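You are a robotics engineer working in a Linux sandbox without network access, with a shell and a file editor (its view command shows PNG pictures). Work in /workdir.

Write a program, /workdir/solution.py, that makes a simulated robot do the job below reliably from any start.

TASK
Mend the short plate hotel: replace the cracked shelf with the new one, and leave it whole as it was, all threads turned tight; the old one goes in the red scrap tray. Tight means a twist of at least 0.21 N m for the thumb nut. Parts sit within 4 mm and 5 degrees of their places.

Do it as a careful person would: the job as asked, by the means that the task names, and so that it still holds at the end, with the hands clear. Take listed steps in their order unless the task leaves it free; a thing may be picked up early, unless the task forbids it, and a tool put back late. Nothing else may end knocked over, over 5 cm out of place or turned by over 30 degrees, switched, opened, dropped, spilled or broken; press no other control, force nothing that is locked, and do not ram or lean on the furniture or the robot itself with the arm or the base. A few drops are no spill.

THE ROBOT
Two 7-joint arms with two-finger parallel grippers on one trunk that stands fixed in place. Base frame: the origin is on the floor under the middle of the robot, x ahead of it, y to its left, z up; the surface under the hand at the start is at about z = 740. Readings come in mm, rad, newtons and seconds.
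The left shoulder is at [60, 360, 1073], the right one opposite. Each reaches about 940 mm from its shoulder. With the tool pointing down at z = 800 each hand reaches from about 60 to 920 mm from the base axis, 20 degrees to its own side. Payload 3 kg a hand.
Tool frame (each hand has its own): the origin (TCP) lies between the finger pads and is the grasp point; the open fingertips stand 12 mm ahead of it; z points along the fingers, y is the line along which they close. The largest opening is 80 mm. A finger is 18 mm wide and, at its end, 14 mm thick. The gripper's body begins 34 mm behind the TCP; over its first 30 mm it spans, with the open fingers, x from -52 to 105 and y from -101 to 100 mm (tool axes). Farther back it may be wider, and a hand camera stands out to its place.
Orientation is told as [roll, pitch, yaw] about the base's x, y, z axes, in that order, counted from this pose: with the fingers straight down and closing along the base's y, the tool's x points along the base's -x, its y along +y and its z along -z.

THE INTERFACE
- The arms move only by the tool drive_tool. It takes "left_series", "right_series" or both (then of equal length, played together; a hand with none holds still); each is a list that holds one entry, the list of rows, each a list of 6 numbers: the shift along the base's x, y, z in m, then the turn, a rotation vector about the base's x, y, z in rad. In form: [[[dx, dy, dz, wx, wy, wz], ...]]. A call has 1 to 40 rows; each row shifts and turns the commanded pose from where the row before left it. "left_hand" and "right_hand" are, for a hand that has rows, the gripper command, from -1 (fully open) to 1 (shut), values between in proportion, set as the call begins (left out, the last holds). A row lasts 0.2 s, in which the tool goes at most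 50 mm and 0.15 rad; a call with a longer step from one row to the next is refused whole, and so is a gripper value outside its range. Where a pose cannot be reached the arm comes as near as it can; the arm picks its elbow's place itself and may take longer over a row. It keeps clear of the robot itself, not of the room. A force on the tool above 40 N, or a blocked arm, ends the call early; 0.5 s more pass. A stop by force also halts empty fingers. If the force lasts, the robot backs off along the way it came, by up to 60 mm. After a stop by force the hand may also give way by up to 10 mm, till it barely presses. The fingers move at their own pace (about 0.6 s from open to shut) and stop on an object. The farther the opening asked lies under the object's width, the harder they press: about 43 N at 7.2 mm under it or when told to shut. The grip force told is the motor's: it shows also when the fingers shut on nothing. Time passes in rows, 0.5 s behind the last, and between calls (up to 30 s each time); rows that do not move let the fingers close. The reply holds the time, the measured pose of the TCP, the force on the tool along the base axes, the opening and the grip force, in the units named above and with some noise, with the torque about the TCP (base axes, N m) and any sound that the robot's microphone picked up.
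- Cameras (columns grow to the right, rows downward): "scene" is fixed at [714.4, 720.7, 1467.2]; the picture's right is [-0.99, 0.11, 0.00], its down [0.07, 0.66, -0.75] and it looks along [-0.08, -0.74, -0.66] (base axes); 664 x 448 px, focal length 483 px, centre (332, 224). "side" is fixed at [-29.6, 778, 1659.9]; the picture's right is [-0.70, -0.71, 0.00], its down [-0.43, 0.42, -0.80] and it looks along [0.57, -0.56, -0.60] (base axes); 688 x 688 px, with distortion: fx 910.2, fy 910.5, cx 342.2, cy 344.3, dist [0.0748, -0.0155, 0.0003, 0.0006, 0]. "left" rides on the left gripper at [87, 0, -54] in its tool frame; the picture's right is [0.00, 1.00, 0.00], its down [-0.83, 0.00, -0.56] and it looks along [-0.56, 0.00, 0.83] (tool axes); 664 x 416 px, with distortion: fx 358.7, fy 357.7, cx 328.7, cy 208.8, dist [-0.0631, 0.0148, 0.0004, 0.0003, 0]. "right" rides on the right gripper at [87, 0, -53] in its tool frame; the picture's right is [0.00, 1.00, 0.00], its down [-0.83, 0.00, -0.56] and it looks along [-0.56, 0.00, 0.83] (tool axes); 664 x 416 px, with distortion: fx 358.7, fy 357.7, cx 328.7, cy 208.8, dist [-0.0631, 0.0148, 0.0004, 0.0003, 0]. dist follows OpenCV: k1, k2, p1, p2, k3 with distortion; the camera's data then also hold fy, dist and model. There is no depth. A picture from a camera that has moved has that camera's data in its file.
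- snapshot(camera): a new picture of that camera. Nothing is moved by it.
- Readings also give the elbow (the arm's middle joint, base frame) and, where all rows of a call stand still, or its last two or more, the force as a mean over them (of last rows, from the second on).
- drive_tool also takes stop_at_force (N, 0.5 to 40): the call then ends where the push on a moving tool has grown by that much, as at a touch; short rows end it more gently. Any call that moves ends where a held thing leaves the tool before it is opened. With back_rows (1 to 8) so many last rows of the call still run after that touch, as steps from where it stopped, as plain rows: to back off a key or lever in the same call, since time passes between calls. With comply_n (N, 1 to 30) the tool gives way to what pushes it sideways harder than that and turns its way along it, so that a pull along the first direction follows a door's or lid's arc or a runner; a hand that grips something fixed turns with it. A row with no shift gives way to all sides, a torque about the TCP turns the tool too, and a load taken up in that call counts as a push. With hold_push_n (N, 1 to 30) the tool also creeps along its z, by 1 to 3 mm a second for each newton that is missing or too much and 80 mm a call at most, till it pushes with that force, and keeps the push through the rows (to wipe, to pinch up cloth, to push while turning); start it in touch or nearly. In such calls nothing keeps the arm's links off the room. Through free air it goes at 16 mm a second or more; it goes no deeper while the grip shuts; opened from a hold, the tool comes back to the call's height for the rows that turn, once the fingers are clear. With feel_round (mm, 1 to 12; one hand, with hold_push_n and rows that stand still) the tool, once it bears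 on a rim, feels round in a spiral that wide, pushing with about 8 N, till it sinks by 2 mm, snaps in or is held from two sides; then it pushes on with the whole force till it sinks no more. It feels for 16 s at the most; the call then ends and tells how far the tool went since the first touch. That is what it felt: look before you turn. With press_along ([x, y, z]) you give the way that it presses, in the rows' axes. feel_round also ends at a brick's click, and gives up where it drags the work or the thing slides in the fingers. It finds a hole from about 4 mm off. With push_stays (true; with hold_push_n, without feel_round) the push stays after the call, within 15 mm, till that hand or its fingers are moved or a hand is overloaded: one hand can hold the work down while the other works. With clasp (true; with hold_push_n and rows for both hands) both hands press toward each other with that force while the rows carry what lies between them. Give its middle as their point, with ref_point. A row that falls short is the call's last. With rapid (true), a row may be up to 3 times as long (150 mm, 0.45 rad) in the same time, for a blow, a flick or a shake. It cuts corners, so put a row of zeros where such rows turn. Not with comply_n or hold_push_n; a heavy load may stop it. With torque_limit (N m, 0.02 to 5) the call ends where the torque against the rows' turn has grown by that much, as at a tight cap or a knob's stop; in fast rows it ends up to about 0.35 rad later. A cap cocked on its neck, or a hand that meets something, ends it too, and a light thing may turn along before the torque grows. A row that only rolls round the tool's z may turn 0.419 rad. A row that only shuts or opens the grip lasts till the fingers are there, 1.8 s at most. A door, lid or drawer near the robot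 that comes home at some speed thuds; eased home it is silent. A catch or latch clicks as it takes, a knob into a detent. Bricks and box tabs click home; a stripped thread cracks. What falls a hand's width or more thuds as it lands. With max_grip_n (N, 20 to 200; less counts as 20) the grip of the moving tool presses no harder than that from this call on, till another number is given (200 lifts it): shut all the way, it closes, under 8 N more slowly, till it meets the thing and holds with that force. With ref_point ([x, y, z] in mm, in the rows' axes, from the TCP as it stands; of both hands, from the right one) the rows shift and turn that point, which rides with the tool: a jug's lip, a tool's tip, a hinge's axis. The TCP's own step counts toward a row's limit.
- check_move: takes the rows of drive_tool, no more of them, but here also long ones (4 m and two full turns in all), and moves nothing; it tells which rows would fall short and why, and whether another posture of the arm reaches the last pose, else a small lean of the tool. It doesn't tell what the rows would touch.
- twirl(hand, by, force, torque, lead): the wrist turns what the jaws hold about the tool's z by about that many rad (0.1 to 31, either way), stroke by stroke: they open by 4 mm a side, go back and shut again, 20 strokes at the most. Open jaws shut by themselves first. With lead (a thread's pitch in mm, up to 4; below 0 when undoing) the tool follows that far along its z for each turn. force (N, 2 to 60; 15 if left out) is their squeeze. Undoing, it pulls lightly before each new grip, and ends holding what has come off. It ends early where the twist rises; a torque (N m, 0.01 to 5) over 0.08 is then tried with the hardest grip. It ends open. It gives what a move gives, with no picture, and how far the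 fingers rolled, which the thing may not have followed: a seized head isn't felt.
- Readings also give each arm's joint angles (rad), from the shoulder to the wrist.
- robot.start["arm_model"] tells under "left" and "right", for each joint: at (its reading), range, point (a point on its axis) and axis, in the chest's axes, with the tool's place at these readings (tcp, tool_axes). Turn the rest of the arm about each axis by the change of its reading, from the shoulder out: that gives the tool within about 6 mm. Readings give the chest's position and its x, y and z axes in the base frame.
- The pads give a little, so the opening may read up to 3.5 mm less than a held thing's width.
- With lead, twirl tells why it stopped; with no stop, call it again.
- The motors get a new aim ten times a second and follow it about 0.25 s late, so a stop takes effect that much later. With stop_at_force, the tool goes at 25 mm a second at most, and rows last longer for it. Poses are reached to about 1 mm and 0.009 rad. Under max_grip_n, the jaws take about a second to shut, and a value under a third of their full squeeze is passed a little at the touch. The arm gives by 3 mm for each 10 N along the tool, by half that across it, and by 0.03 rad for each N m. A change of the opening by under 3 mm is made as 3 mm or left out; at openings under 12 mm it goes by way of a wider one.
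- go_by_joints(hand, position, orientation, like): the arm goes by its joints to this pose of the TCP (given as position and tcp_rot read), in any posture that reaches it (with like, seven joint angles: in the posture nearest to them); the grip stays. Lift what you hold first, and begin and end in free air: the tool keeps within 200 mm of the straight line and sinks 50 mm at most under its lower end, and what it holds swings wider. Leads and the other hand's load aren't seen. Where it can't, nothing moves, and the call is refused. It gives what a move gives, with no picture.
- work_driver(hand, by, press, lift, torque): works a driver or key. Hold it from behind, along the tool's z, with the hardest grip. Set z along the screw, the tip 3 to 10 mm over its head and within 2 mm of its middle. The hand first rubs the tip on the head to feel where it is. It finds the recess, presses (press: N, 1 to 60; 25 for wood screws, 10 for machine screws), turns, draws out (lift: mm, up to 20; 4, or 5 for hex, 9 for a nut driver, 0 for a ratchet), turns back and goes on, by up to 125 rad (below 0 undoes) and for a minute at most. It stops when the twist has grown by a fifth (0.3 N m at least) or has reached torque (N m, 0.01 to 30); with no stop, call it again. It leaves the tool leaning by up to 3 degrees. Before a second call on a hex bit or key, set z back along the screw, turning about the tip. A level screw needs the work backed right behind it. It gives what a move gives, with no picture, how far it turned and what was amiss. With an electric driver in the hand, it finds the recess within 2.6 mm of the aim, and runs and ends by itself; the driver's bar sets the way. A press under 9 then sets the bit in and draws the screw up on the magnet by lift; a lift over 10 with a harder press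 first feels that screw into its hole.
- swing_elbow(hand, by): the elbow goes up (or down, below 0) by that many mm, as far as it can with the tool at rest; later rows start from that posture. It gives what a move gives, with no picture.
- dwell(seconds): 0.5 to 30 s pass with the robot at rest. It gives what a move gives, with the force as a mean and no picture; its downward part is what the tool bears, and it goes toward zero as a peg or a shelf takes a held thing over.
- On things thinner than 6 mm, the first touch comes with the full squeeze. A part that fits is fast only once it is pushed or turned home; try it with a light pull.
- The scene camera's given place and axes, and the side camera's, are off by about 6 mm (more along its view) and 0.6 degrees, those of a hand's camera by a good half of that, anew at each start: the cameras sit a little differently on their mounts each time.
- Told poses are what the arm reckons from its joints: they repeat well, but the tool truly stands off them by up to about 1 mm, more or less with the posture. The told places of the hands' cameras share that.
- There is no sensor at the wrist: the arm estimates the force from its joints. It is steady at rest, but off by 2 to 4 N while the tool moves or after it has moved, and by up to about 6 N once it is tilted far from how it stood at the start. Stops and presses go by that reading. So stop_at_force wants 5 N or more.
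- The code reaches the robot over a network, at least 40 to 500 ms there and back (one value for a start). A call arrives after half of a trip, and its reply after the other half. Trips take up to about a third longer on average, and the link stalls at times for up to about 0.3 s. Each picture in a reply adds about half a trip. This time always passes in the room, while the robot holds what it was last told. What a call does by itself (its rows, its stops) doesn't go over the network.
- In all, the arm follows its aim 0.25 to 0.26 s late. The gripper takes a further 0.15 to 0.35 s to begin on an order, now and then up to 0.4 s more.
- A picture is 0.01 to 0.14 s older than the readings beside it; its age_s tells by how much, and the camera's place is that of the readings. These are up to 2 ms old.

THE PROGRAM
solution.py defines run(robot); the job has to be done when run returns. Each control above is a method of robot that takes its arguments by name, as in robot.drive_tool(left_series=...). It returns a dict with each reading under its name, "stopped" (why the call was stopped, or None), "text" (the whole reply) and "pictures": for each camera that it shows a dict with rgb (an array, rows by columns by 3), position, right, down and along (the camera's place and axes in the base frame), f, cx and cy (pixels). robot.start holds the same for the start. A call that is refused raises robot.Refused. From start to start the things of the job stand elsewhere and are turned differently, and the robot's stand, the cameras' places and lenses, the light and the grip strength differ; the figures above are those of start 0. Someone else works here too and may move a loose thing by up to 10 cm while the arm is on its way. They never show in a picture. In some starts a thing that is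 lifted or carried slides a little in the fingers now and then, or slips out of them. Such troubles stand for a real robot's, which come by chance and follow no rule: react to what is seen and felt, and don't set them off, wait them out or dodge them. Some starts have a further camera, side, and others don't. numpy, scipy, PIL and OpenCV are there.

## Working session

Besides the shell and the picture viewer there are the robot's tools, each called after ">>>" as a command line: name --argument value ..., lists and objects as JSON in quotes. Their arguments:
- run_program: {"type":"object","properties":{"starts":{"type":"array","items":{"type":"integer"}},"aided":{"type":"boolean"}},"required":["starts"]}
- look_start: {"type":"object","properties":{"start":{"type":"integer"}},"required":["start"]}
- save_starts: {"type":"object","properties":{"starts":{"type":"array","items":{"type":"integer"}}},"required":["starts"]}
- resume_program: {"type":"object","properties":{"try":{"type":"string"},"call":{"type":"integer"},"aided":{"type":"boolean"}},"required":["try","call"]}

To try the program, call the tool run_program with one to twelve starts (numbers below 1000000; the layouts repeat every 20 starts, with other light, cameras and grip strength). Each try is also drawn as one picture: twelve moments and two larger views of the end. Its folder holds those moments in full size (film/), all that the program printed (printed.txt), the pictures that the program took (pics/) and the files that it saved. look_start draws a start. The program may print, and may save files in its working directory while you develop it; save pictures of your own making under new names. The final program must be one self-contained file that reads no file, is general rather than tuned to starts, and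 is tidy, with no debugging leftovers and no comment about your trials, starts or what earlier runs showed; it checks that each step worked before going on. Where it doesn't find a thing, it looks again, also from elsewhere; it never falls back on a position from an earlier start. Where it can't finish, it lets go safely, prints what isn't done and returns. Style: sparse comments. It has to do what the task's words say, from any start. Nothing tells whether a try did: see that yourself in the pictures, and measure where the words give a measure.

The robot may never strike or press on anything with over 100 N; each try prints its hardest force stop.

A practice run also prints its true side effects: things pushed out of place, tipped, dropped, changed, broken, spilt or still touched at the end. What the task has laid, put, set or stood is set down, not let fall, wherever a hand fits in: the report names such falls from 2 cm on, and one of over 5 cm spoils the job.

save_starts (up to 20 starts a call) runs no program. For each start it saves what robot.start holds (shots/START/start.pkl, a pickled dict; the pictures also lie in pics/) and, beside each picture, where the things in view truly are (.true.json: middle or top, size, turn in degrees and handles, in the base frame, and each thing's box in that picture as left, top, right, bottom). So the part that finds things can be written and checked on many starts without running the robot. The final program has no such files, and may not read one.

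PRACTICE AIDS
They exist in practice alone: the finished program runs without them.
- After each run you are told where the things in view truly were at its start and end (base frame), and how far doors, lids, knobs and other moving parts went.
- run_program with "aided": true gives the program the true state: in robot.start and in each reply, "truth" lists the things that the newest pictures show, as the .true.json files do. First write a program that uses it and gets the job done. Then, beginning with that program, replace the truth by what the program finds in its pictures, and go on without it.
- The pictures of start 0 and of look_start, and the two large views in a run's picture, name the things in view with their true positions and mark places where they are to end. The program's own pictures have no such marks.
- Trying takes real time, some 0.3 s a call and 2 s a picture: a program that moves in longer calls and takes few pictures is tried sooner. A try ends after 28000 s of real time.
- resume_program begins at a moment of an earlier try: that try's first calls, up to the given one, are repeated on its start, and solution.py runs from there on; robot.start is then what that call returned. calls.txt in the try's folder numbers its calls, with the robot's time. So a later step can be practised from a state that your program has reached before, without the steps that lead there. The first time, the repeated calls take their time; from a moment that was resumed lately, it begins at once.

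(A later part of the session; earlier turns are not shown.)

>>> run_program --starts '[72,73,74,75,76,77,78,79,80,81]'

```text
start 72: the program ran to its end; ended at 722 s after 245 calls; force stops 0; side effects: none; picture: runs/047_start72/film.png
truly, at the start (base frame, mm): shelf middle [625.0, -71.0, 777.0], turned -90.0 degrees; shelf middle [625.0, -71.0, 812.0], turned -90.0 degrees; new shelf middle [646.0, 158.0, 757.0], turned -7.0 degrees; shelf middle [625.0, -70.0, 882.0], turned -90.0 degrees; thumb nut middle [625.0, -155.0, 910.0], turned -90.0 degrees; cracked shelf middle [625.0, -71.0, 847.0], turned -90.0 degrees; scrap top [645.0, -360.0, 744.0], turned -90.0 degrees; red scrap tray middle [645.0, -360.0, 755.0], turned -90.0 degrees
truly, at the end (base frame, mm): shelf middle [625.0, -71.0, 777.0], turned -90.0 degrees; shelf middle [625.0, -71.0, 812.0], turned -90.0 degrees; new shelf middle [625.0, -71.0, 847.0], turned -90.0 degrees; shelf middle [625.0, -71.0, 882.0], turned -90.0 degrees; thumb nut middle [625.0, -155.0, 910.0], turned 120.0 degrees; cracked shelf middle [647.0, -351.0, 761.0], turned -90.0 degrees; scrap top [645.0, -360.0, 744.0], turned -90.0 degrees; blue well insert middle [590.0, 370.0, 753.0], turned -90.0 degrees; red scrap tray middle [645.0, -360.0, 755.0], turned -90.0 degrees; green well insert middle [665.0, 370.0, 753.0], turned -90.0 degrees; blue well insert middle [665.0, 442.0, 753.0], turned -90.0 degrees; deep lid middle [775.0, 445.0, 764.0], turned -88.0 degrees
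The thumb nut withstands 0.38 N m.
The hotel is mended and the cracked shelf is in the scrap tray.

start 73: the program ran to its end; ended at 800 s after 257 calls; force stops 0; side effects: none; picture: runs/047_start73/film.png
truly, at the start (base frame, mm): shelf middle [675.0, -21.0, 777.0], turned -90.0 degrees; shelf middle [675.0, -21.0, 812.0], turned -90.0 degrees; new shelf middle [788.0, 258.0, 757.0], turned -156.0 degrees; shelf middle [675.0, -21.0, 882.0], turned -90.0 degrees; thumb nut middle [675.0, -105.0, 910.0], turned -90.0 degrees; cracked shelf middle [675.0, -21.0, 847.0], turned -90.0 degrees; scrap top [695.0, -310.0, 744.0], turned -90.0 degrees; blue well insert middle [640.0, 420.0, 753.0], turned -90.0 degrees; green well insert middle [715.0, 420.0, 753.0], turned -90.0 degrees; green well insert middle [640.0, 492.0, 753.0], turned -90.0 degrees
truly, at the end (base frame, mm): shelf middle [675.0, -21.0, 777.0], turned -90.0 degrees; shelf middle [675.0, -21.0, 812.0], turned -90.0 degrees; new shelf middle [675.0, -21.0, 847.0], turned -90.0 degrees; shelf middle [675.0, -21.0, 882.0], turned -90.0 degrees; thumb nut middle [675.0, -105.0, 910.0], turned 83.0 degrees; cracked shelf middle [698.0, -302.0, 761.0], turned -90.0 degrees; scrap top [695.0, -310.0, 744.0], turned -90.0 degrees; blue well insert middle [640.0, 420.0, 753.0], turned -90.0 degrees; red scrap tray middle [695.0, -310.0, 755.0], turned -90.0 degrees; green well insert middle [640.0, 492.0, 753.0], turned -90.0 degrees; yellow well insert middle [640.0, 565.0, 753.0], turned -90.0 degrees; green well insert middle [715.0, 420.0, 753.0], turned -90.0 degrees; blue well insert middle [715.0, 492.0, 753.0], turned -90.0 degrees; yellow well insert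 middle [715.0, 565.0, 753.0], turned -90.0 degrees; deep lid middle [825.0, 495.0, 764.0], turned -88.0 degrees
Trying to fit the new shelf: the new shelf is not where it was.
The thumb nut withstands 0.51 N m.
The hotel is mended and the cracked shelf is in the scrap tray.

start 74: the program ran to its end; ended at 750 s after 264 calls; force stops 0; side effects: none; picture: runs/047_start74/film.png
truly, at the start (base frame, mm): shelf middle [675.0, -21.0, 777.0], turned -90.0 degrees; shelf middle [675.0, -21.0, 812.0], turned -90.0 degrees; new shelf middle [729.0, 226.0, 757.0], turned 148.0 degrees; shelf middle [675.0, -20.0, 882.0], turned -90.0 degrees; thumb nut middle [675.0, -105.0, 910.0], turned -90.0 degrees; cracked shelf middle [675.0, -21.0, 847.0], turned -90.0 degrees; scrap top [695.0, -310.0, 744.0], turned -90.0 degrees
truly, at the end (base frame, mm): shelf middle [675.0, -21.0, 777.0], turned -90.0 degrees; shelf middle [675.0, -21.0, 812.0], turned -90.0 degrees; new shelf middle [675.0, -21.0, 847.0], turned -90.0 degrees; shelf middle [675.0, -21.0, 882.0], turned -90.0 degrees; thumb nut middle [675.0, -105.0, 910.0], turned 108.0 degrees; cracked shelf middle [698.0, -302.0, 761.0], turned -90.0 degrees; scrap top [695.0, -310.0, 744.0], turned -90.0 degrees; blue well insert middle [640.0, 420.0, 753.0], turned -90.0 degrees; red scrap tray middle [695.0, -310.0, 755.0], turned -90.0 degrees; leaflet middle [924.0, -136.0, 873.0], turned -97.0 degrees
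Trying to fit the new shelf: the new shelf slipped out of the fingers.
The thumb nut withstands 0.40 N m.
The hotel is mended and the cracked shelf is in the scrap tray.

start 75: the program ran to its end; ended at 775 s after 258 calls; force stops 0; side effects: none; picture: runs/047_start75/film.png
truly, at the start (base frame, mm): shelf middle [675.0, -21.0, 777.0], turned -90.0 degrees; shelf middle [675.0, -21.0, 812.0], turned -90.0 degrees; new shelf middle [663.0, 287.0, 757.0], turned 25.0 degrees; shelf middle [675.0, -20.0, 882.0], turned -90.0 degrees; thumb nut middle [675.0, -105.0, 910.0], turned -90.0 degrees; cracked shelf middle [675.0, -21.0, 847.0], turned -90.0 degrees; scrap top [695.0, -310.0, 744.0], turned -90.0 degrees; red scrap tray middle [695.0, -310.0, 755.0], turned -90.0 degrees
truly, at the end (base frame, mm): shelf middle [675.0, -21.0, 777.0], turned -90.0 degrees; shelf middle [675.0, -21.0, 812.0], turned -90.0 degrees; new shelf middle [675.0, -21.0, 847.0], turned -90.0 degrees; shelf middle [675.0, -21.0, 882.0], turned -90.0 degrees; thumb nut middle [675.0, -105.0, 910.0], turned 128.0 degrees; cracked shelf middle [696.0, -301.0, 761.0], turned -90.0 degrees; scrap top [695.0, -310.0, 744.0], turned -90.0 degrees; blue well insert middle [640.0, 420.0, 753.0], turned -90.0 degrees; red scrap tray middle [695.0, -310.0, 755.0], turned -90.0 degrees; green well insert middle [715.0, 420.0, 753.0], turned -90.0 degrees; deep lid middle [825.0, 495.0, 764.0], turned -88.0 degrees
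Trying to put the cracked shelf in the scrap tray: the cracked shelf slipped out of the fingers.
The thumb nut withstands 0.51 N m.
The hotel is mended and the cracked shelf is in the scrap tray.

start 76: the program ran to its end; ended at 776 s after 271 calls; force stops 0; side effects: none; picture: runs/047_start76/film.png
truly, at the start (base frame, mm): shelf middle [575.0, -21.0, 777.0], turned -90.0 degrees; shelf middle [575.0, -21.0, 812.0], turned -90.0 degrees; new shelf middle [393.0, 162.0, 757.0], turned -60.0 degrees; shelf middle [575.0, -21.0, 882.0], turned -90.0 degrees; thumb nut middle [575.0, -105.0, 910.0], turned -90.0 degrees; cracked shelf middle [575.0, -21.0, 847.0], turned -90.0 degrees; scrap top [595.0, -310.0, 744.0], turned -90.0 degrees; red scrap tray middle [595.0, -310.0, 755.0], turned -90.0 degrees; blue well insert middle [540.0, 420.0, 753.0], turned -90.0 degrees
truly, at the end (base frame, mm): shelf middle [575.0, -21.0, 777.0], turned -90.0 degrees; shelf middle [575.0, -21.0, 812.0], turned -90.0 degrees; new shelf middle [575.0, -21.0, 847.0], turned -90.0 degrees; shelf middle [575.0, -21.0, 882.0], turned -90.0 degrees; thumb nut middle [575.0, -105.0, 910.0], turned 118.0 degrees; cracked shelf middle [596.0, -302.0, 761.0], turned -90.0 degrees; scrap top [595.0, -310.0, 744.0], turned -90.0 degrees; blue well insert middle [540.0, 420.0, 753.0], turned -90.0 degrees; green well insert middle [540.0, 492.0, 753.0], turned -90.0 degrees; red scrap tray middle [595.0, -310.0, 755.0], turned -90.0 degrees; yellow well insert middle [540.0, 565.0, 753.0], turned -90.0 degrees; blue well insert middle [615.0, 492.0, 753.0], turned -90.0 degrees; yellow well insert middle [615.0, 565.0, 753.0], turned -90.0 degrees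; deep lid middle [725.0, 495.0, 764.0], turned -88.0 degrees
Trying to fit the new shelf: the new shelf is not where it was.
The thumb nut withstands 0.40 N m.
The hotel is mended and the cracked shelf is in the scrap tray.

start 77: the program ran to its end; ended at 813 s after 265 calls; force stops 0; side effects: none; picture: runs/047_start77/film.png
truly, at the start (base frame, mm): shelf middle [575.0, -21.0, 777.0], turned -90.0 degrees; shelf middle [575.0, -21.0, 812.0], turned -90.0 degrees; new shelf middle [701.0, 205.0, 757.0], turned -92.0 degrees; shelf middle [575.0, -21.0, 882.0], turned -90.0 degrees; thumb nut middle [575.0, -105.0, 910.0], turned -90.0 degrees; cracked shelf middle [575.0, -21.0, 847.0], turned -90.0 degrees; scrap top [595.0, -310.0, 744.0], turned -90.0 degrees; red scrap tray middle [595.0, -310.0, 755.0], turned -90.0 degrees
truly, at the end (base frame, mm): shelf middle [575.0, -21.0, 777.0], turned -90.0 degrees; shelf middle [575.0, -21.0, 812.0], turned -90.0 degrees; new shelf middle [575.0, -21.0, 847.0], turned -90.0 degrees; shelf middle [575.0, -21.0, 882.0], turned -90.0 degrees; thumb nut middle [575.0, -105.0, 910.0], turned 37.0 degrees; cracked shelf middle [596.0, -302.0, 761.0], turned -90.0 degrees; scrap top [595.0, -310.0, 744.0], turned -90.0 degrees; blue well insert middle [540.0, 420.0, 753.0], turned -90.0 degrees; red scrap tray middle [595.0, -310.0, 755.0], turned -90.0 degrees; green well insert middle [540.0, 492.0, 753.0], turned -90.0 degrees; green well insert middle [615.0, 420.0, 753.0], turned -90.0 degrees; blue well insert middle [615.0, 492.0, 753.0], turned -90.0 degrees; yellow well insert middle [615.0, 565.0, 753.0], turned -90.0 degrees; deep lid middle [725.0, 495.0, 764.0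], turned -88.0 degrees
Trying to put the cracked shelf in the scrap tray: the cracked shelf slipped out of the fingers.
Trying to fit the new shelf: the new shelf slipped out of the fingers.
The thumb nut withstands 0.45 N m.
The hotel is mended and the cracked shelf is in the scrap tray.

start 78: the program ran to its end; ended at 747 s after 241 calls; force stops 0; side effects: none; picture: runs/047_start78/film.png
truly, at the start (base frame, mm): shelf middle [625.0, -21.0, 777.0], turned -90.0 degrees; shelf middle [625.0, -21.0, 812.0], turned -90.0 degrees; new shelf middle [516.0, 239.0, 757.0], turned 43.0 degrees; shelf middle [625.0, -21.0, 882.0], turned -90.0 degrees; thumb nut middle [625.0, -105.0, 910.0], turned -90.0 degrees; cracked shelf middle [625.0, -21.0, 847.0], turned -90.0 degrees; scrap top [645.0, -310.0, 744.0], turned -90.0 degrees
truly, at the end (base frame, mm): shelf middle [625.0, -21.0, 777.0], turned -90.0 degrees; shelf middle [625.0, -21.0, 812.0], turned -90.0 degrees; new shelf middle [625.0, -21.0, 847.0], turned -90.0 degrees; shelf middle [625.0, -21.0, 882.0], turned -90.0 degrees; thumb nut middle [625.0, -105.0, 910.0], turned 105.0 degrees; cracked shelf middle [647.0, -303.0, 761.0], turned -90.0 degrees; scrap top [645.0, -310.0, 744.0], turned -90.0 degrees; red scrap tray middle [645.0, -310.0, 755.0], turned -90.0 degrees; blue well insert middle [590.0, 420.0, 753.0], turned -90.0 degrees; green well insert middle [590.0, 492.0, 753.0], turned -90.0 degrees; yellow well insert middle [590.0, 565.0, 753.0], turned -90.0 degrees; green well insert middle [665.0, 420.0, 753.0], turned -90.0 degrees; blue well insert middle [665.0, 492.0, 753.0], turned -90.0 degrees; yellow well insert middle [665.0, 565.0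, 753.0], turned -90.0 degrees; deep lid middle [775.0, 495.0, 764.0], turned -88.0 degrees; leaflet middle [849.0, -118.0, 873.0], turned -90.0 degrees
The thumb nut withstands 0.35 N m.
The hotel is mended and the cracked shelf is in the scrap tray.

start 79: the program ran to its end; ended at 708 s after 244 calls; force stops 0; side effects: none; picture: runs/047_start79/film.png
truly, at the start (base frame, mm): shelf middle [625.0, -71.0, 777.0], turned -90.0 degrees; shelf middle [625.0, -71.0, 812.0], turned -90.0 degrees; new shelf middle [640.0, 168.0, 757.0], turned -177.0 degrees; shelf middle [625.0, -71.0, 882.0], turned -90.0 degrees; thumb nut middle [625.0, -155.0, 910.0], turned -90.0 degrees; cracked shelf middle [625.0, -71.0, 847.0], turned -90.0 degrees; scrap top [645.0, -360.0, 744.0], turned -90.0 degrees
truly, at the end (base frame, mm): shelf middle [625.0, -71.0, 777.0], turned -90.0 degrees; shelf middle [625.0, -71.0, 812.0], turned -90.0 degrees; new shelf middle [625.0, -71.0, 847.0], turned -90.0 degrees; shelf middle [625.0, -71.0, 882.0], turned -90.0 degrees; thumb nut middle [625.0, -155.0, 910.0], turned 122.0 degrees; cracked shelf middle [646.0, -353.0, 761.0], turned -90.0 degrees; scrap top [645.0, -360.0, 744.0], turned -90.0 degrees; red scrap tray middle [645.0, -360.0, 755.0], turned -90.0 degrees
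The thumb nut withstands 0.56 N m.
The hotel is mended and the cracked shelf is in the scrap tray.

start 80: the program ran to its end; ended at 812 s after 247 calls; force stops 0; side effects: none; picture: runs/047_start80/film.png
truly, at the start (base frame, mm): shelf middle [675.0, -21.0, 777.0], turned -90.0 degrees; shelf middle [675.0, -21.0, 812.0], turned -90.0 degrees; new shelf middle [735.0, 245.0, 757.0], turned 100.0 degrees; shelf middle [675.0, -21.0, 882.0], turned -90.0 degrees; thumb nut middle [675.0, -105.0, 910.0], turned -90.0 degrees; cracked shelf middle [675.0, -21.0, 847.0], turned -90.0 degrees; scrap top [695.0, -310.0, 744.0], turned -90.0 degrees; blue well insert middle [640.0, 420.0, 753.0], turned -90.0 degrees; green well insert middle [715.0, 420.0, 753.0], turned -90.0 degrees; red scrap tray middle [695.0, -310.0, 755.0], turned -90.0 degrees; green well insert middle [640.0, 492.0, 753.0], turned -90.0 degrees
truly, at the end (base frame, mm): shelf middle [675.0, -21.0, 777.0], turned -90.0 degrees; shelf middle [675.0, -21.0, 812.0], turned -90.0 degrees; new shelf middle [675.0, -21.0, 847.0], turned -90.0 degrees; shelf middle [675.0, -21.0, 882.0], turned -90.0 degrees; thumb nut middle [675.0, -105.0, 910.0], turned 98.0 degrees; cracked shelf middle [698.0, -302.0, 761.0], turned -90.0 degrees; scrap top [695.0, -310.0, 744.0], turned -90.0 degrees; blue well insert middle [640.0, 420.0, 753.0], turned -90.0 degrees; red scrap tray middle [695.0, -310.0, 755.0], turned -90.0 degrees; green well insert middle [715.0, 420.0, 753.0], turned -90.0 degrees; leaflet middle [926.0, -141.0, 873.0], turned -81.0 degrees
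The thumb nut withstands 0.39 N m.
The hotel is mended and the cracked shelf is in the scrap tray.

start 81: the program ran to its end; ended at 805 s after 281 calls; force stops 0; side effects: none; picture: runs/047_start81/film.png
truly, at the start (base frame, mm): shelf middle [775.0, -21.0, 777.0], turned -90.0 degrees; shelf middle [775.0, -21.0, 812.0], turned -90.0 degrees; new shelf middle [728.0, 274.0, 757.0], turned 5.0 degrees; shelf middle [775.0, -20.0, 882.0], turned -90.0 degrees; thumb nut middle [775.0, -105.0, 910.0], turned -90.0 degrees; cracked shelf middle [775.0, -21.0, 847.0], turned -90.0 degrees; scrap top [795.0, -310.0, 744.0], turned -90.0 degrees
truly, at the end (base frame, mm): shelf middle [775.0, -21.0, 777.0], turned -90.0 degrees; shelf middle [775.0, -21.0, 812.0], turned -90.0 degrees; new shelf middle [775.0, -21.0, 847.0], turned -90.0 degrees; shelf middle [775.0, -21.0, 882.0], turned -90.0 degrees; thumb nut middle [775.0, -105.0, 910.0], turned 80.0 degrees; cracked shelf middle [797.0, -302.0, 761.0], turned -90.0 degrees; scrap top [795.0, -310.0, 744.0], turned -90.0 degrees; blue well insert middle [740.0, 420.0, 753.0], turned -90.0 degrees; green well insert middle [740.0, 492.0, 753.0], turned -90.0 degrees; red scrap tray middle [795.0, -310.0, 755.0], turned -90.0 degrees; green well insert middle [815.0, 420.0, 753.0], turned -90.0 degrees; blue well insert middle [815.0, 492.0, 753.0], turned -90.0 degrees; deep lid middle [925.0, 495.0, 764.0], turned -88.0 degrees
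Trying to take the thumb nut off: the thumb nut slipped out of the fingers.
Trying to screw the thumb nut on tight: the thumb nut is not where it was.
The thumb nut withstands 0.42 N m.
The hotel is mended and the cracked shelf is in the scrap tray.
```

View /workdir/runs/047_start77/film.png

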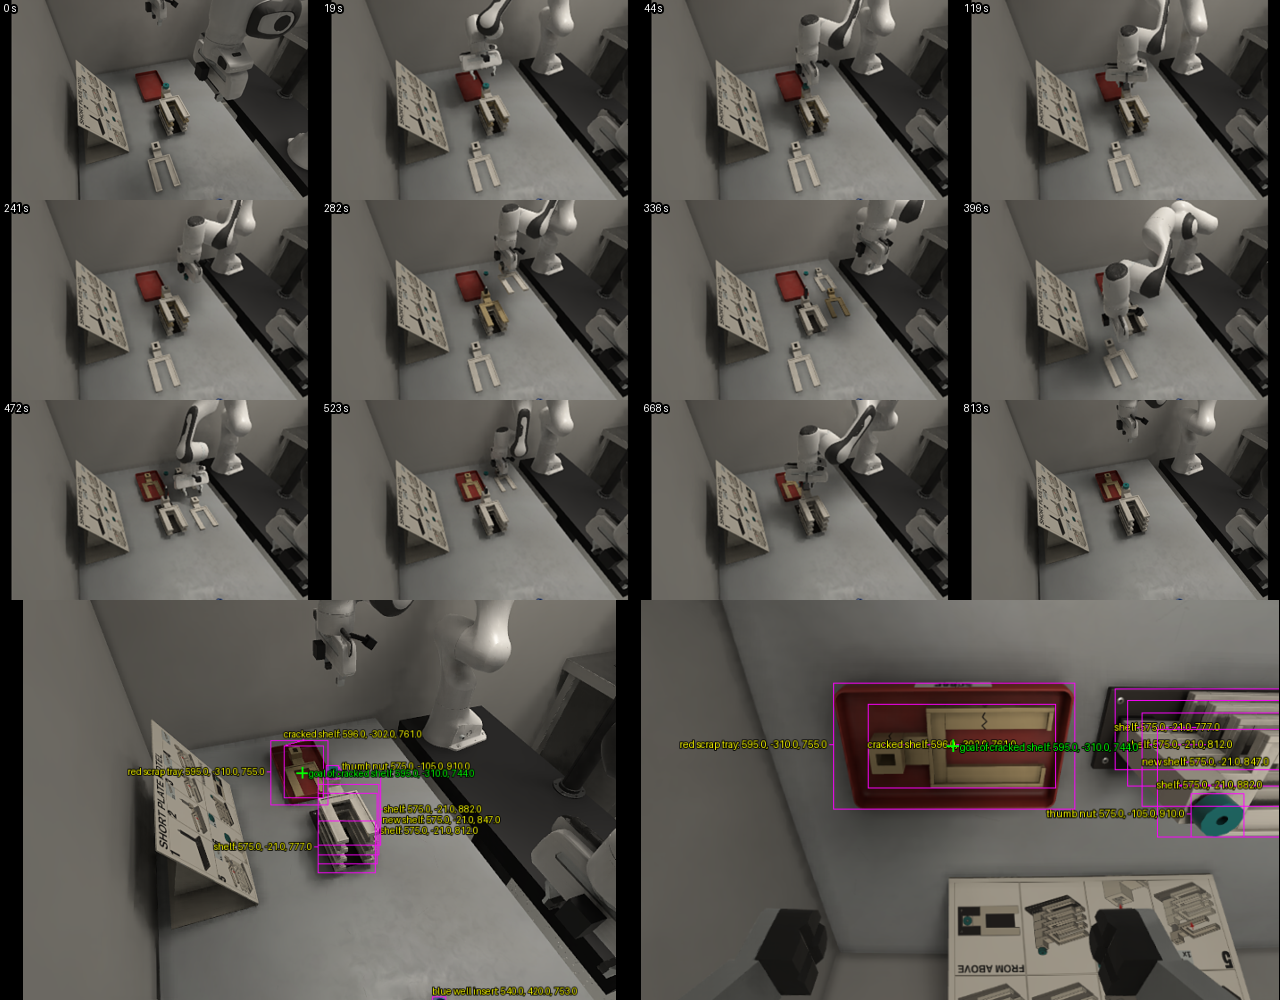

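>>> run_program --starts '[82,83,84,85,86,87,88,89,90,91]'

```text
start 82: the program ran to its end; ended at 809 s after 280 calls; force stops 0; side effects: none; picture: runs/048_start82/film.png
truly, at the start (base frame, mm): shelf middle [625.0, -21.0, 777.0], turned -90.0 degrees; shelf middle [625.0, -21.0, 812.0], turned -90.0 degrees; new shelf middle [613.0, 221.0, 757.0], turned 82.0 degrees; shelf middle [625.0, -20.0, 882.0], turned -90.0 degrees; thumb nut middle [625.0, -105.0, 910.0], turned -90.0 degrees; cracked shelf middle [625.0, -21.0, 847.0], turned -90.0 degrees; scrap top [645.0, -310.0, 744.0], turned -90.0 degrees; red scrap tray middle [645.0, -310.0, 755.0], turned -90.0 degrees
truly, at the end (base frame, mm): shelf middle [625.0, -21.0, 777.0], turned -90.0 degrees; shelf middle [625.0, -21.0, 812.0], turned -90.0 degrees; new shelf middle [625.0, -21.0, 847.0], turned -90.0 degrees; shelf middle [625.0, -21.0, 882.0], turned -90.0 degrees; thumb nut middle [625.0, -105.0, 910.0], turned -153.0 degrees; cracked shelf middle [647.0, -302.0, 761.0], turned -90.0 degrees; scrap top [645.0, -310.0, 744.0], turned -90.0 degrees; green well insert middle [590.0, 492.0, 753.0], turned -90.0 degrees; blue well insert middle [590.0, 420.0, 753.0], turned -90.0 degrees; red scrap tray middle [645.0, -310.0, 755.0], turned -90.0 degrees; yellow well insert middle [590.0, 565.0, 753.0], turned -90.0 degrees; blue well insert middle [665.0, 492.0, 753.0], turned -90.0 degrees; green well insert middle [665.0, 420.0, 753.0], turned -90.0 degrees; yellow well insert middle [665.0, 565.0, 753.0], turned -90.0 degrees; deep lid middle [775.0, 495.0, 764.0], turned -88.0 degrees
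Trying to screw the thumb nut on tight: the thumb nut slipped out of the fingers.
The thumb nut withstands 0.37 N m.
The hotel is mended and the cracked shelf is in the scrap tray.

start 83: the program ran to its end; ended at 712 s after 236 calls; force stops 0; side effects: none; picture: runs/048_start83/film.png
truly, at the start (base frame, mm): shelf middle [575.0, -121.0, 777.0], turned -90.0 degrees; shelf middle [575.0, -121.0, 812.0], turned -90.0 degrees; new shelf middle [530.0, 154.0, 757.0], turned 100.0 degrees; shelf middle [575.0, -121.0, 882.0], turned -90.0 degrees; thumb nut middle [575.0, -205.0, 910.0], turned -90.0 degrees; cracked shelf middle [575.0, -121.0, 847.0], turned -90.0 degrees; scrap top [595.0, -410.0, 744.0], turned -90.0 degrees; green well insert middle [615.0, 320.0, 753.0], turned -90.0 degrees; blue well insert middle [540.0, 320.0, 753.0], turned -90.0 degrees
truly, at the end (base frame, mm): shelf middle [575.0, -121.0, 777.0], turned -90.0 degrees; shelf middle [575.0, -121.0, 812.0], turned -90.0 degrees; new shelf middle [575.0, -121.0, 847.0], turned -90.0 degrees; shelf middle [575.0, -121.0, 882.0], turned -90.0 degrees; thumb nut middle [575.0, -205.0, 910.0], turned 128.0 degrees; cracked shelf middle [598.0, -403.0, 761.0], turned -90.0 degrees; scrap top [595.0, -410.0, 744.0], turned -90.0 degrees; red scrap tray middle [595.0, -410.0, 755.0], turned -90.0 degrees; blue well insert middle [540.0, 320.0, 753.0], turned -90.0 degrees; green well insert middle [540.0, 392.0, 753.0], turned -90.0 degrees; green well insert middle [615.0, 320.0, 753.0], turned -90.0 degrees; blue well insert middle [615.0, 392.0, 753.0], turned -90.0 degrees; deep lid middle [725.0, 395.0, 764.0], turned -88.0 degrees
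The thumb nut withstands 0.49 N m.
The hotel is mended and the cracked shelf is in the scrap tray.

start 84: the program ran to its end; ended at 848 s after 295 calls; force stops 0; side effects: none; picture: runs/048_start84/film.png
truly, at the start (base frame, mm): shelf middle [575.0, -21.0, 777.0], turned -90.0 degrees; shelf middle [575.0, -21.0, 812.0], turned -90.0 degrees; new shelf middle [483.0, 268.0, 757.0], turned -144.0 degrees; shelf middle [575.0, -21.0, 882.0], turned -90.0 degrees; thumb nut middle [575.0, -105.0, 910.0], turned -90.0 degrees; cracked shelf middle [575.0, -21.0, 847.0], turned -90.0 degrees; scrap top [595.0, -310.0, 744.0], turned -90.0 degrees
truly, at the end (base frame, mm): shelf middle [575.0, -21.0, 777.0], turned -90.0 degrees; shelf middle [575.0, -21.0, 812.0], turned -90.0 degrees; new shelf middle [575.0, -21.0, 847.0], turned -90.0 degrees; shelf middle [575.0, -21.0, 882.0], turned -90.0 degrees; thumb nut middle [575.0, -105.0, 910.0], turned -58.0 degrees; cracked shelf middle [597.0, -302.0, 761.0], turned -90.0 degrees; scrap top [595.0, -310.0, 744.0], turned -90.0 degrees; blue well insert middle [540.0, 420.0, 753.0], turned -90.0 degrees; green well insert middle [540.0, 492.0, 753.0], turned -90.0 degrees; red scrap tray middle [595.0, -310.0, 755.0], turned -90.0 degrees; yellow well insert middle [540.0, 565.0, 753.0], turned -90.0 degrees; green well insert middle [615.0, 420.0, 753.0], turned -90.0 degrees; blue well insert middle [615.0, 492.0, 753.0], turned -90.0 degrees; yellow well insert middle [615.0, 565.0, 753.0], turned -90.0 degrees; deep lid middle [725.0, 495.0, 764.0], turned -88.0 degrees
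Trying to take the thumb nut off: the thumb nut slipped out of the fingers.
Trying to take the thumb nut off: the thumb nut slipped out of the fingers.
Trying to take the thumb nut off: the fingers didn't close on the thumb nut.
The thumb nut withstands 0.41 N m.
The hotel is mended and the cracked shelf is in the scrap tray.

start 85: the program ran to its end; ended at 702 s after 233 calls; force stops 0; side effects: none; picture: runs/048_start85/film.png
truly, at the start (base frame, mm): shelf middle [575.0, -21.0, 777.0], turned -90.0 degrees; shelf middle [575.0, -21.0, 812.0], turned -90.0 degrees; new shelf middle [597.0, 252.0, 757.0], turned 72.0 degrees; shelf middle [575.0, -21.0, 882.0], turned -90.0 degrees; thumb nut middle [575.0, -105.0, 910.0], turned -90.0 degrees; cracked shelf middle [575.0, -21.0, 847.0], turned -90.0 degrees; scrap top [595.0, -310.0, 744.0], turned -90.0 degrees; red scrap tray middle [595.0, -310.0, 755.0], turned -90.0 degrees
truly, at the end (base frame, mm): shelf middle [575.0, -21.0, 777.0], turned -90.0 degrees; shelf middle [575.0, -21.0, 812.0], turned -90.0 degrees; new shelf middle [575.0, -21.0, 847.0], turned -90.0 degrees; shelf middle [575.0, -21.0, 882.0], turned -90.0 degrees; thumb nut middle [575.0, -105.0, 910.0], turned 90.0 degrees; cracked shelf middle [597.0, -301.0, 761.0], turned -90.0 degrees; scrap top [595.0, -310.0, 744.0], turned -90.0 degrees; red scrap tray middle [595.0, -310.0, 755.0], turned -90.0 degrees; leaflet middle [795.0, -163.0, 873.0], turned -93.0 degrees; deep lid middle [725.0, 495.0, 764.0], turned -88.0 degrees
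Trying to put the cracked shelf in the scrap tray: the cracked shelf slipped out of the fingers.
The thumb nut withstands 0.32 N m.
The hotel is mended and the cracked shelf is in the scrap tray.

start 86: the program ran to its end; ended at 744 s after 266 calls; force stops 0; side effects: none; picture: runs/048_start86/film.png
truly, at the start (base frame, mm): shelf middle [575.0, -21.0, 777.0], turned -90.0 degrees; shelf middle [575.0, -21.0, 812.0], turned -90.0 degrees; new shelf middle [431.0, 169.0, 757.0], turned 178.0 degrees; shelf middle [575.0, -21.0, 882.0], turned -90.0 degrees; thumb nut middle [575.0, -105.0, 910.0], turned -90.0 degrees; cracked shelf middle [575.0, -21.0, 847.0], turned -90.0 degrees; scrap top [595.0, -310.0, 744.0], turned -90.0 degrees; red scrap tray middle [595.0, -310.0, 755.0], turned -90.0 degrees
truly, at the end (base frame, mm): shelf middle [575.0, -21.0, 777.0], turned -90.0 degrees; shelf middle [575.0, -21.0, 812.0], turned -90.0 degrees; new shelf middle [575.0, -21.0, 847.0], turned -90.0 degrees; shelf middle [575.0, -21.0, 882.0], turned -90.0 degrees; thumb nut middle [575.0, -105.0, 910.0], turned 109.0 degrees; cracked shelf middle [598.0, -302.0, 761.0], turned -90.0 degrees; scrap top [595.0, -310.0, 744.0], turned -90.0 degrees; blue well insert middle [540.0, 420.0, 753.0], turned -90.0 degrees; green well insert middle [540.0, 492.0, 753.0], turned -90.0 degrees; red scrap tray middle [595.0, -310.0, 755.0], turned -90.0 degrees; yellow well insert middle [540.0, 565.0, 753.0], turned -90.0 degrees; green well insert middle [615.0, 420.0, 753.0], turned -90.0 degrees; blue well insert middle [615.0, 492.0, 753.0], turned -90.0 degrees; yellow well insert middle [615.0, 565.0, 753.0], turned -90.0 degrees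; deep lid middle [725.0, 495.0, 764.0], turned -88.0 degrees
Trying to take the thumb nut off: the thumb nut slipped out of the fingers.
The thumb nut withstands 0.38 N m.
The hotel is mended and the cracked shelf is in the scrap tray.

start 87: the program ran to its end; ended at 838 s after 256 calls; force stops 0; side effects: none; picture: runs/048_start87/film.png
truly, at the start (base frame, mm): shelf middle [575.0, -71.0, 777.0], turned -90.0 degrees; shelf middle [575.0, -71.0, 812.0], turned -90.0 degrees; new shelf middle [576.0, 156.0, 757.0], turned 180.0 degrees; shelf middle [575.0, -71.0, 882.0], turned -90.0 degrees; thumb nut middle [575.0, -155.0, 910.0], turned -90.0 degrees; cracked shelf middle [575.0, -71.0, 847.0], turned -90.0 degrees; scrap top [595.0, -360.0, 744.0], turned -90.0 degrees; red scrap tray middle [595.0, -360.0, 755.0], turned -90.0 degrees; leaflet middle [872.0, 20.0, 873.0], turned -105.0 degrees
truly, at the end (base frame, mm): shelf middle [575.0, -71.0, 777.0], turned -90.0 degrees; shelf middle [575.0, -71.0, 812.0], turned -90.0 degrees; new shelf middle [575.0, -71.0, 847.0], turned -90.0 degrees; shelf middle [575.0, -71.0, 882.0], turned -90.0 degrees; thumb nut middle [575.0, -155.0, 910.0], turned 94.0 degrees; cracked shelf middle [598.0, -352.0, 761.0], turned -90.0 degrees; scrap top [595.0, -360.0, 744.0], turned -90.0 degrees; red scrap tray middle [595.0, -360.0, 755.0], turned -90.0 degrees; green well insert middle [615.0, 370.0, 753.0], turned -90.0 degrees; deep lid middle [725.0, 445.0, 764.0], turned -88.0 degrees
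Trying to put the cracked shelf in the scrap tray: the cracked shelf is not where it was.
The thumb nut withstands 0.62 N m.
The hotel is mended and the cracked shelf is in the scrap tray.

start 88: the program ran to its end; ended at 831 s after 253 calls; force stops 0; side effects: none; picture: runs/048_start88/film.png
truly, at the start (base frame, mm): shelf middle [575.0, -121.0, 777.0], turned -90.0 degrees; shelf middle [575.0, -121.0, 812.0], turned -90.0 degrees; new shelf middle [610.0, 207.0, 757.0], turned -12.0 degrees; shelf middle [575.0, -121.0, 882.0], turned -90.0 degrees; thumb nut middle [575.0, -205.0, 910.0], turned -90.0 degrees; cracked shelf middle [575.0, -121.0, 847.0], turned -90.0 degrees; scrap top [595.0, -410.0, 744.0], turned -90.0 degrees; green well insert middle [615.0, 320.0, 753.0], turned -90.0 degrees; blue well insert middle [540.0, 320.0, 753.0], turned -90.0 degrees; deep lid middle [725.0, 395.0, 764.0], turned -88.0 degrees; blue well insert middle [615.0, 392.0, 753.0], turned -90.0 degrees
truly, at the end (base frame, mm): shelf middle [575.0, -121.0, 777.0], turned -90.0 degrees; shelf middle [575.0, -121.0, 812.0], turned -90.0 degrees; new shelf middle [575.0, -121.0, 847.0], turned -90.0 degrees; shelf middle [575.0, -121.0, 882.0], turned -90.0 degrees; thumb nut middle [575.0, -205.0, 910.0], turned 93.0 degrees; cracked shelf middle [599.0, -403.0, 761.0], turned -90.0 degrees; scrap top [595.0, -410.0, 744.0], turned -90.0 degrees; red scrap tray middle [595.0, -410.0, 755.0], turned -90.0 degrees; blue well insert middle [540.0, 320.0, 753.0], turned -90.0 degrees; green well insert middle [540.0, 392.0, 753.0], turned -90.0 degrees; green well insert middle [615.0, 320.0, 753.0], turned -90.0 degrees; blue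 well insert middle [615.0, 392.0, 753.0], turned -90.0 degrees; yellow well insert middle [615.0, 465.0, 753.0], turned -90.0 degrees; deep lid middle [725.0, 395.0, 764.0], turned -88.0 degrees
Trying to fit the new shelf: the new shelf slipped out of the fingers.
The thumb nut withstands 0.45 N m.
The hotel is mended and the cracked shelf is in the scrap tray.

start 89: the program ran to its end; ended at 912 s after 300 calls; force stops 0; side effects: none; picture: runs/048_start89/film.png
truly, at the start (base frame, mm): shelf middle [575.0, -21.0, 777.0], turned -90.0 degrees; shelf middle [575.0, -21.0, 812.0], turned -90.0 degrees; new shelf middle [588.0, 216.0, 757.0], turned -101.0 degrees; shelf middle [575.0, -21.0, 882.0], turned -90.0 degrees; thumb nut middle [575.0, -105.0, 910.0], turned -90.0 degrees; cracked shelf middle [575.0, -21.0, 847.0], turned -90.0 degrees; scrap top [595.0, -310.0, 744.0], turned -90.0 degrees; red scrap tray middle [595.0, -310.0, 755.0], turned -90.0 degrees; leaflet middle [815.0, -132.0, 873.0], turned -96.0 degrees
truly, at the end (base frame, mm): shelf middle [575.0, -21.0, 777.0], turned -90.0 degrees; shelf middle [575.0, -21.0, 812.0], turned -90.0 degrees; new shelf middle [575.0, -21.0, 847.0], turned -90.0 degrees; shelf middle [575.0, -21.0, 882.0], turned -90.0 degrees; thumb nut middle [575.0, -105.0, 910.0], turned 99.0 degrees; cracked shelf middle [596.0, -304.0, 761.0], turned -89.0 degrees; scrap top [595.0, -310.0, 744.0], turned -90.0 degrees; blue well insert middle [540.0, 420.0, 753.0], turned -90.0 degrees; red scrap tray middle [595.0, -310.0, 755.0], turned -90.0 degrees; green well insert middle [615.0, 420.0, 753.0], turned -90.0 degrees; blue well insert middle [615.0, 492.0, 753.0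], turned -90.0 degrees; deep lid middle [725.0, 495.0, 764.0], turned -88.0 degrees; leaflet middle [815.0, -132.0, 873.0], turned -96.0 degrees
Trying to take the thumb nut off: the thumb nut slipped out of the fingers.
Trying to put the top shelf aside: the top shelf slipped out of the fingers.
Trying to fit the new shelf: the new shelf is not where it was.
The thumb nut withstands 0.48 N m.
The hotel is mended and the cracked shelf is in the scrap tray.

start 90: the program ran to its end; ended at 749 s after 254 calls; force stops 0; side effects: none; picture: runs/048_start90/film.png
truly, at the start (base frame, mm): shelf middle [675.0, -21.0, 777.0], turned -90.0 degrees; shelf middle [675.0, -21.0, 812.0], turned -90.0 degrees; new shelf middle [542.0, 167.0, 757.0], turned 9.0 degrees; shelf middle [675.0, -21.0, 882.0], turned -90.0 degrees; thumb nut middle [675.0, -105.0, 910.0], turned -90.0 degrees; cracked shelf middle [675.0, -21.0, 847.0], turned -90.0 degrees; scrap top [695.0, -310.0, 744.0], turned -90.0 degrees
truly, at the end (base frame, mm): shelf middle [675.0, -21.0, 777.0], turned -90.0 degrees; shelf middle [675.0, -21.0, 812.0], turned -90.0 degrees; new shelf middle [675.0, -21.0, 847.0], turned -90.0 degrees; shelf middle [675.0, -21.0, 882.0], turned -90.0 degrees; thumb nut middle [675.0, -105.0, 910.0], turned 109.0 degrees; cracked shelf middle [697.0, -302.0, 761.0], turned -90.0 degrees; scrap top [695.0, -310.0, 744.0], turned -90.0 degrees; red scrap tray middle [695.0, -310.0, 755.0], turned -90.0 degrees; green well insert middle [715.0, 420.0, 753.0], turned -90.0 degrees; deep lid middle [825.0, 495.0, 764.0], turned -88.0 degrees
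Trying to put the cracked shelf in the scrap tray: the cracked shelf slipped out of the fingers.
The thumb nut withstands 0.39 N m.
The hotel is mended and the cracked shelf is in the scrap tray.

start 91: the program ran to its end; ended at 728 s after 241 calls; force stops 0; side effects: none; picture: runs/048_start91/film.png
truly, at the start (base frame, mm): shelf middle [575.0, -21.0, 777.0], turned -90.0 degrees; shelf middle [575.0, -21.0, 812.0], turned -90.0 degrees; new shelf middle [443.0, 220.0, 757.0], turned -155.0 degrees; shelf middle [575.0, -21.0, 882.0], turned -90.0 degrees; thumb nut middle [575.0, -105.0, 910.0], turned -90.0 degrees; cracked shelf middle [575.0, -21.0, 847.0], turned -90.0 degrees; scrap top [595.0, -310.0, 744.0], turned -90.0 degrees; red scrap tray middle [595.0, -310.0, 755.0], turned -90.0 degrees
truly, at the end (base frame, mm): shelf middle [575.0, -21.0, 777.0], turned -90.0 degrees; shelf middle [575.0, -21.0, 812.0], turned -90.0 degrees; new shelf middle [575.0, -21.0, 847.0], turned -90.0 degrees; shelf middle [575.0, -21.0, 882.0], turned -90.0 degrees; thumb nut middle [575.0, -105.0, 910.0], turned 124.0 degrees; cracked shelf middle [597.0, -304.0, 761.0], turned -89.0 degrees; scrap top [595.0, -310.0, 744.0], turned -90.0 degrees; green well insert middle [540.0, 492.0, 753.0], turned -90.0 degrees; blue well insert middle [540.0, 420.0, 753.0], turned -90.0 degrees; red scrap tray middle [595.0, -310.0, 755.0], turned -90.0 degrees; yellow well insert middle [540.0, 565.0, 753.0], turned -90.0 degrees; blue well insert middle [615.0, 492.0, 753.0], turned -90.0 degrees; green well insert middle [615.0, 420.0, 753.0], turned -90.0 degrees; yellow well insert middle [615.0, 565.0, 753.0], turned -90.0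 degrees; deep lid middle [725.0, 495.0, 764.0], turned -88.0 degrees
The thumb nut withstands 0.52 N m.
The hotel is mended and the cracked shelf is in the scrap tray.
```

```bash
cd /workdir && cmp solution.py old/solution_047.py && echo same; grep -c "open(\|truth\|pickle" solution.py; cat runs/04[78]_start*/printed.txt | grep -o "slipped out\|not where it was\|didn't close\|is mended\|Not done" | sort | uniq -c; grep -l "slipped" runs/04[78]_start*/printed.txt | wc -l; cat runs/04[78]_start*/printed.txt | grep -o "withstands [0-9.]*" | sort | sed -n '1p;$p'; grep -n "#" solution.py
```

```text
same
0
      1 didn't close
     20 is mended
      5 not where it was
     14 slipped out
11
withstands 0.32
withstands 0.62
12:# Lengths are in mm. Whichever way up a shelf lies, its frame is under the middle of its hub, x toward the fork.
34:# ---------------------------------------------------------------- geometry
137:# ---------------------------------------------------------------- pictures
217:# ---------------------------------------------------------------- fitting known shapes to edges
232:# A shape gives rows of (point, direction across the edge toward its weaker side, feature) and its solid boxes.
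390:# ---------------------------------------------------------------- finding things
560:# ---------------------------------------------------------------- arms
822:# ---------------------------------------------------------------- parts and grips
844:# Leaning back, the hand clears the post, which stands far out of the lower shelves.
909:# ---------------------------------------------------------------- the job
913:# In the hotel's frame: the side wall beyond the tray, and the line behind which the leaflet may stand.
916:# N m: what is asked for, with room for the error of the arm's reading.
985:    # ------------------------------------------------------------ places
1053:    # ------------------------------------------------------------ looking
1226:    # ------------------------------------------------------------ planning
1296:    # ------------------------------------------------------------ handling
1437:    # ------------------------------------------------------------ steps
```

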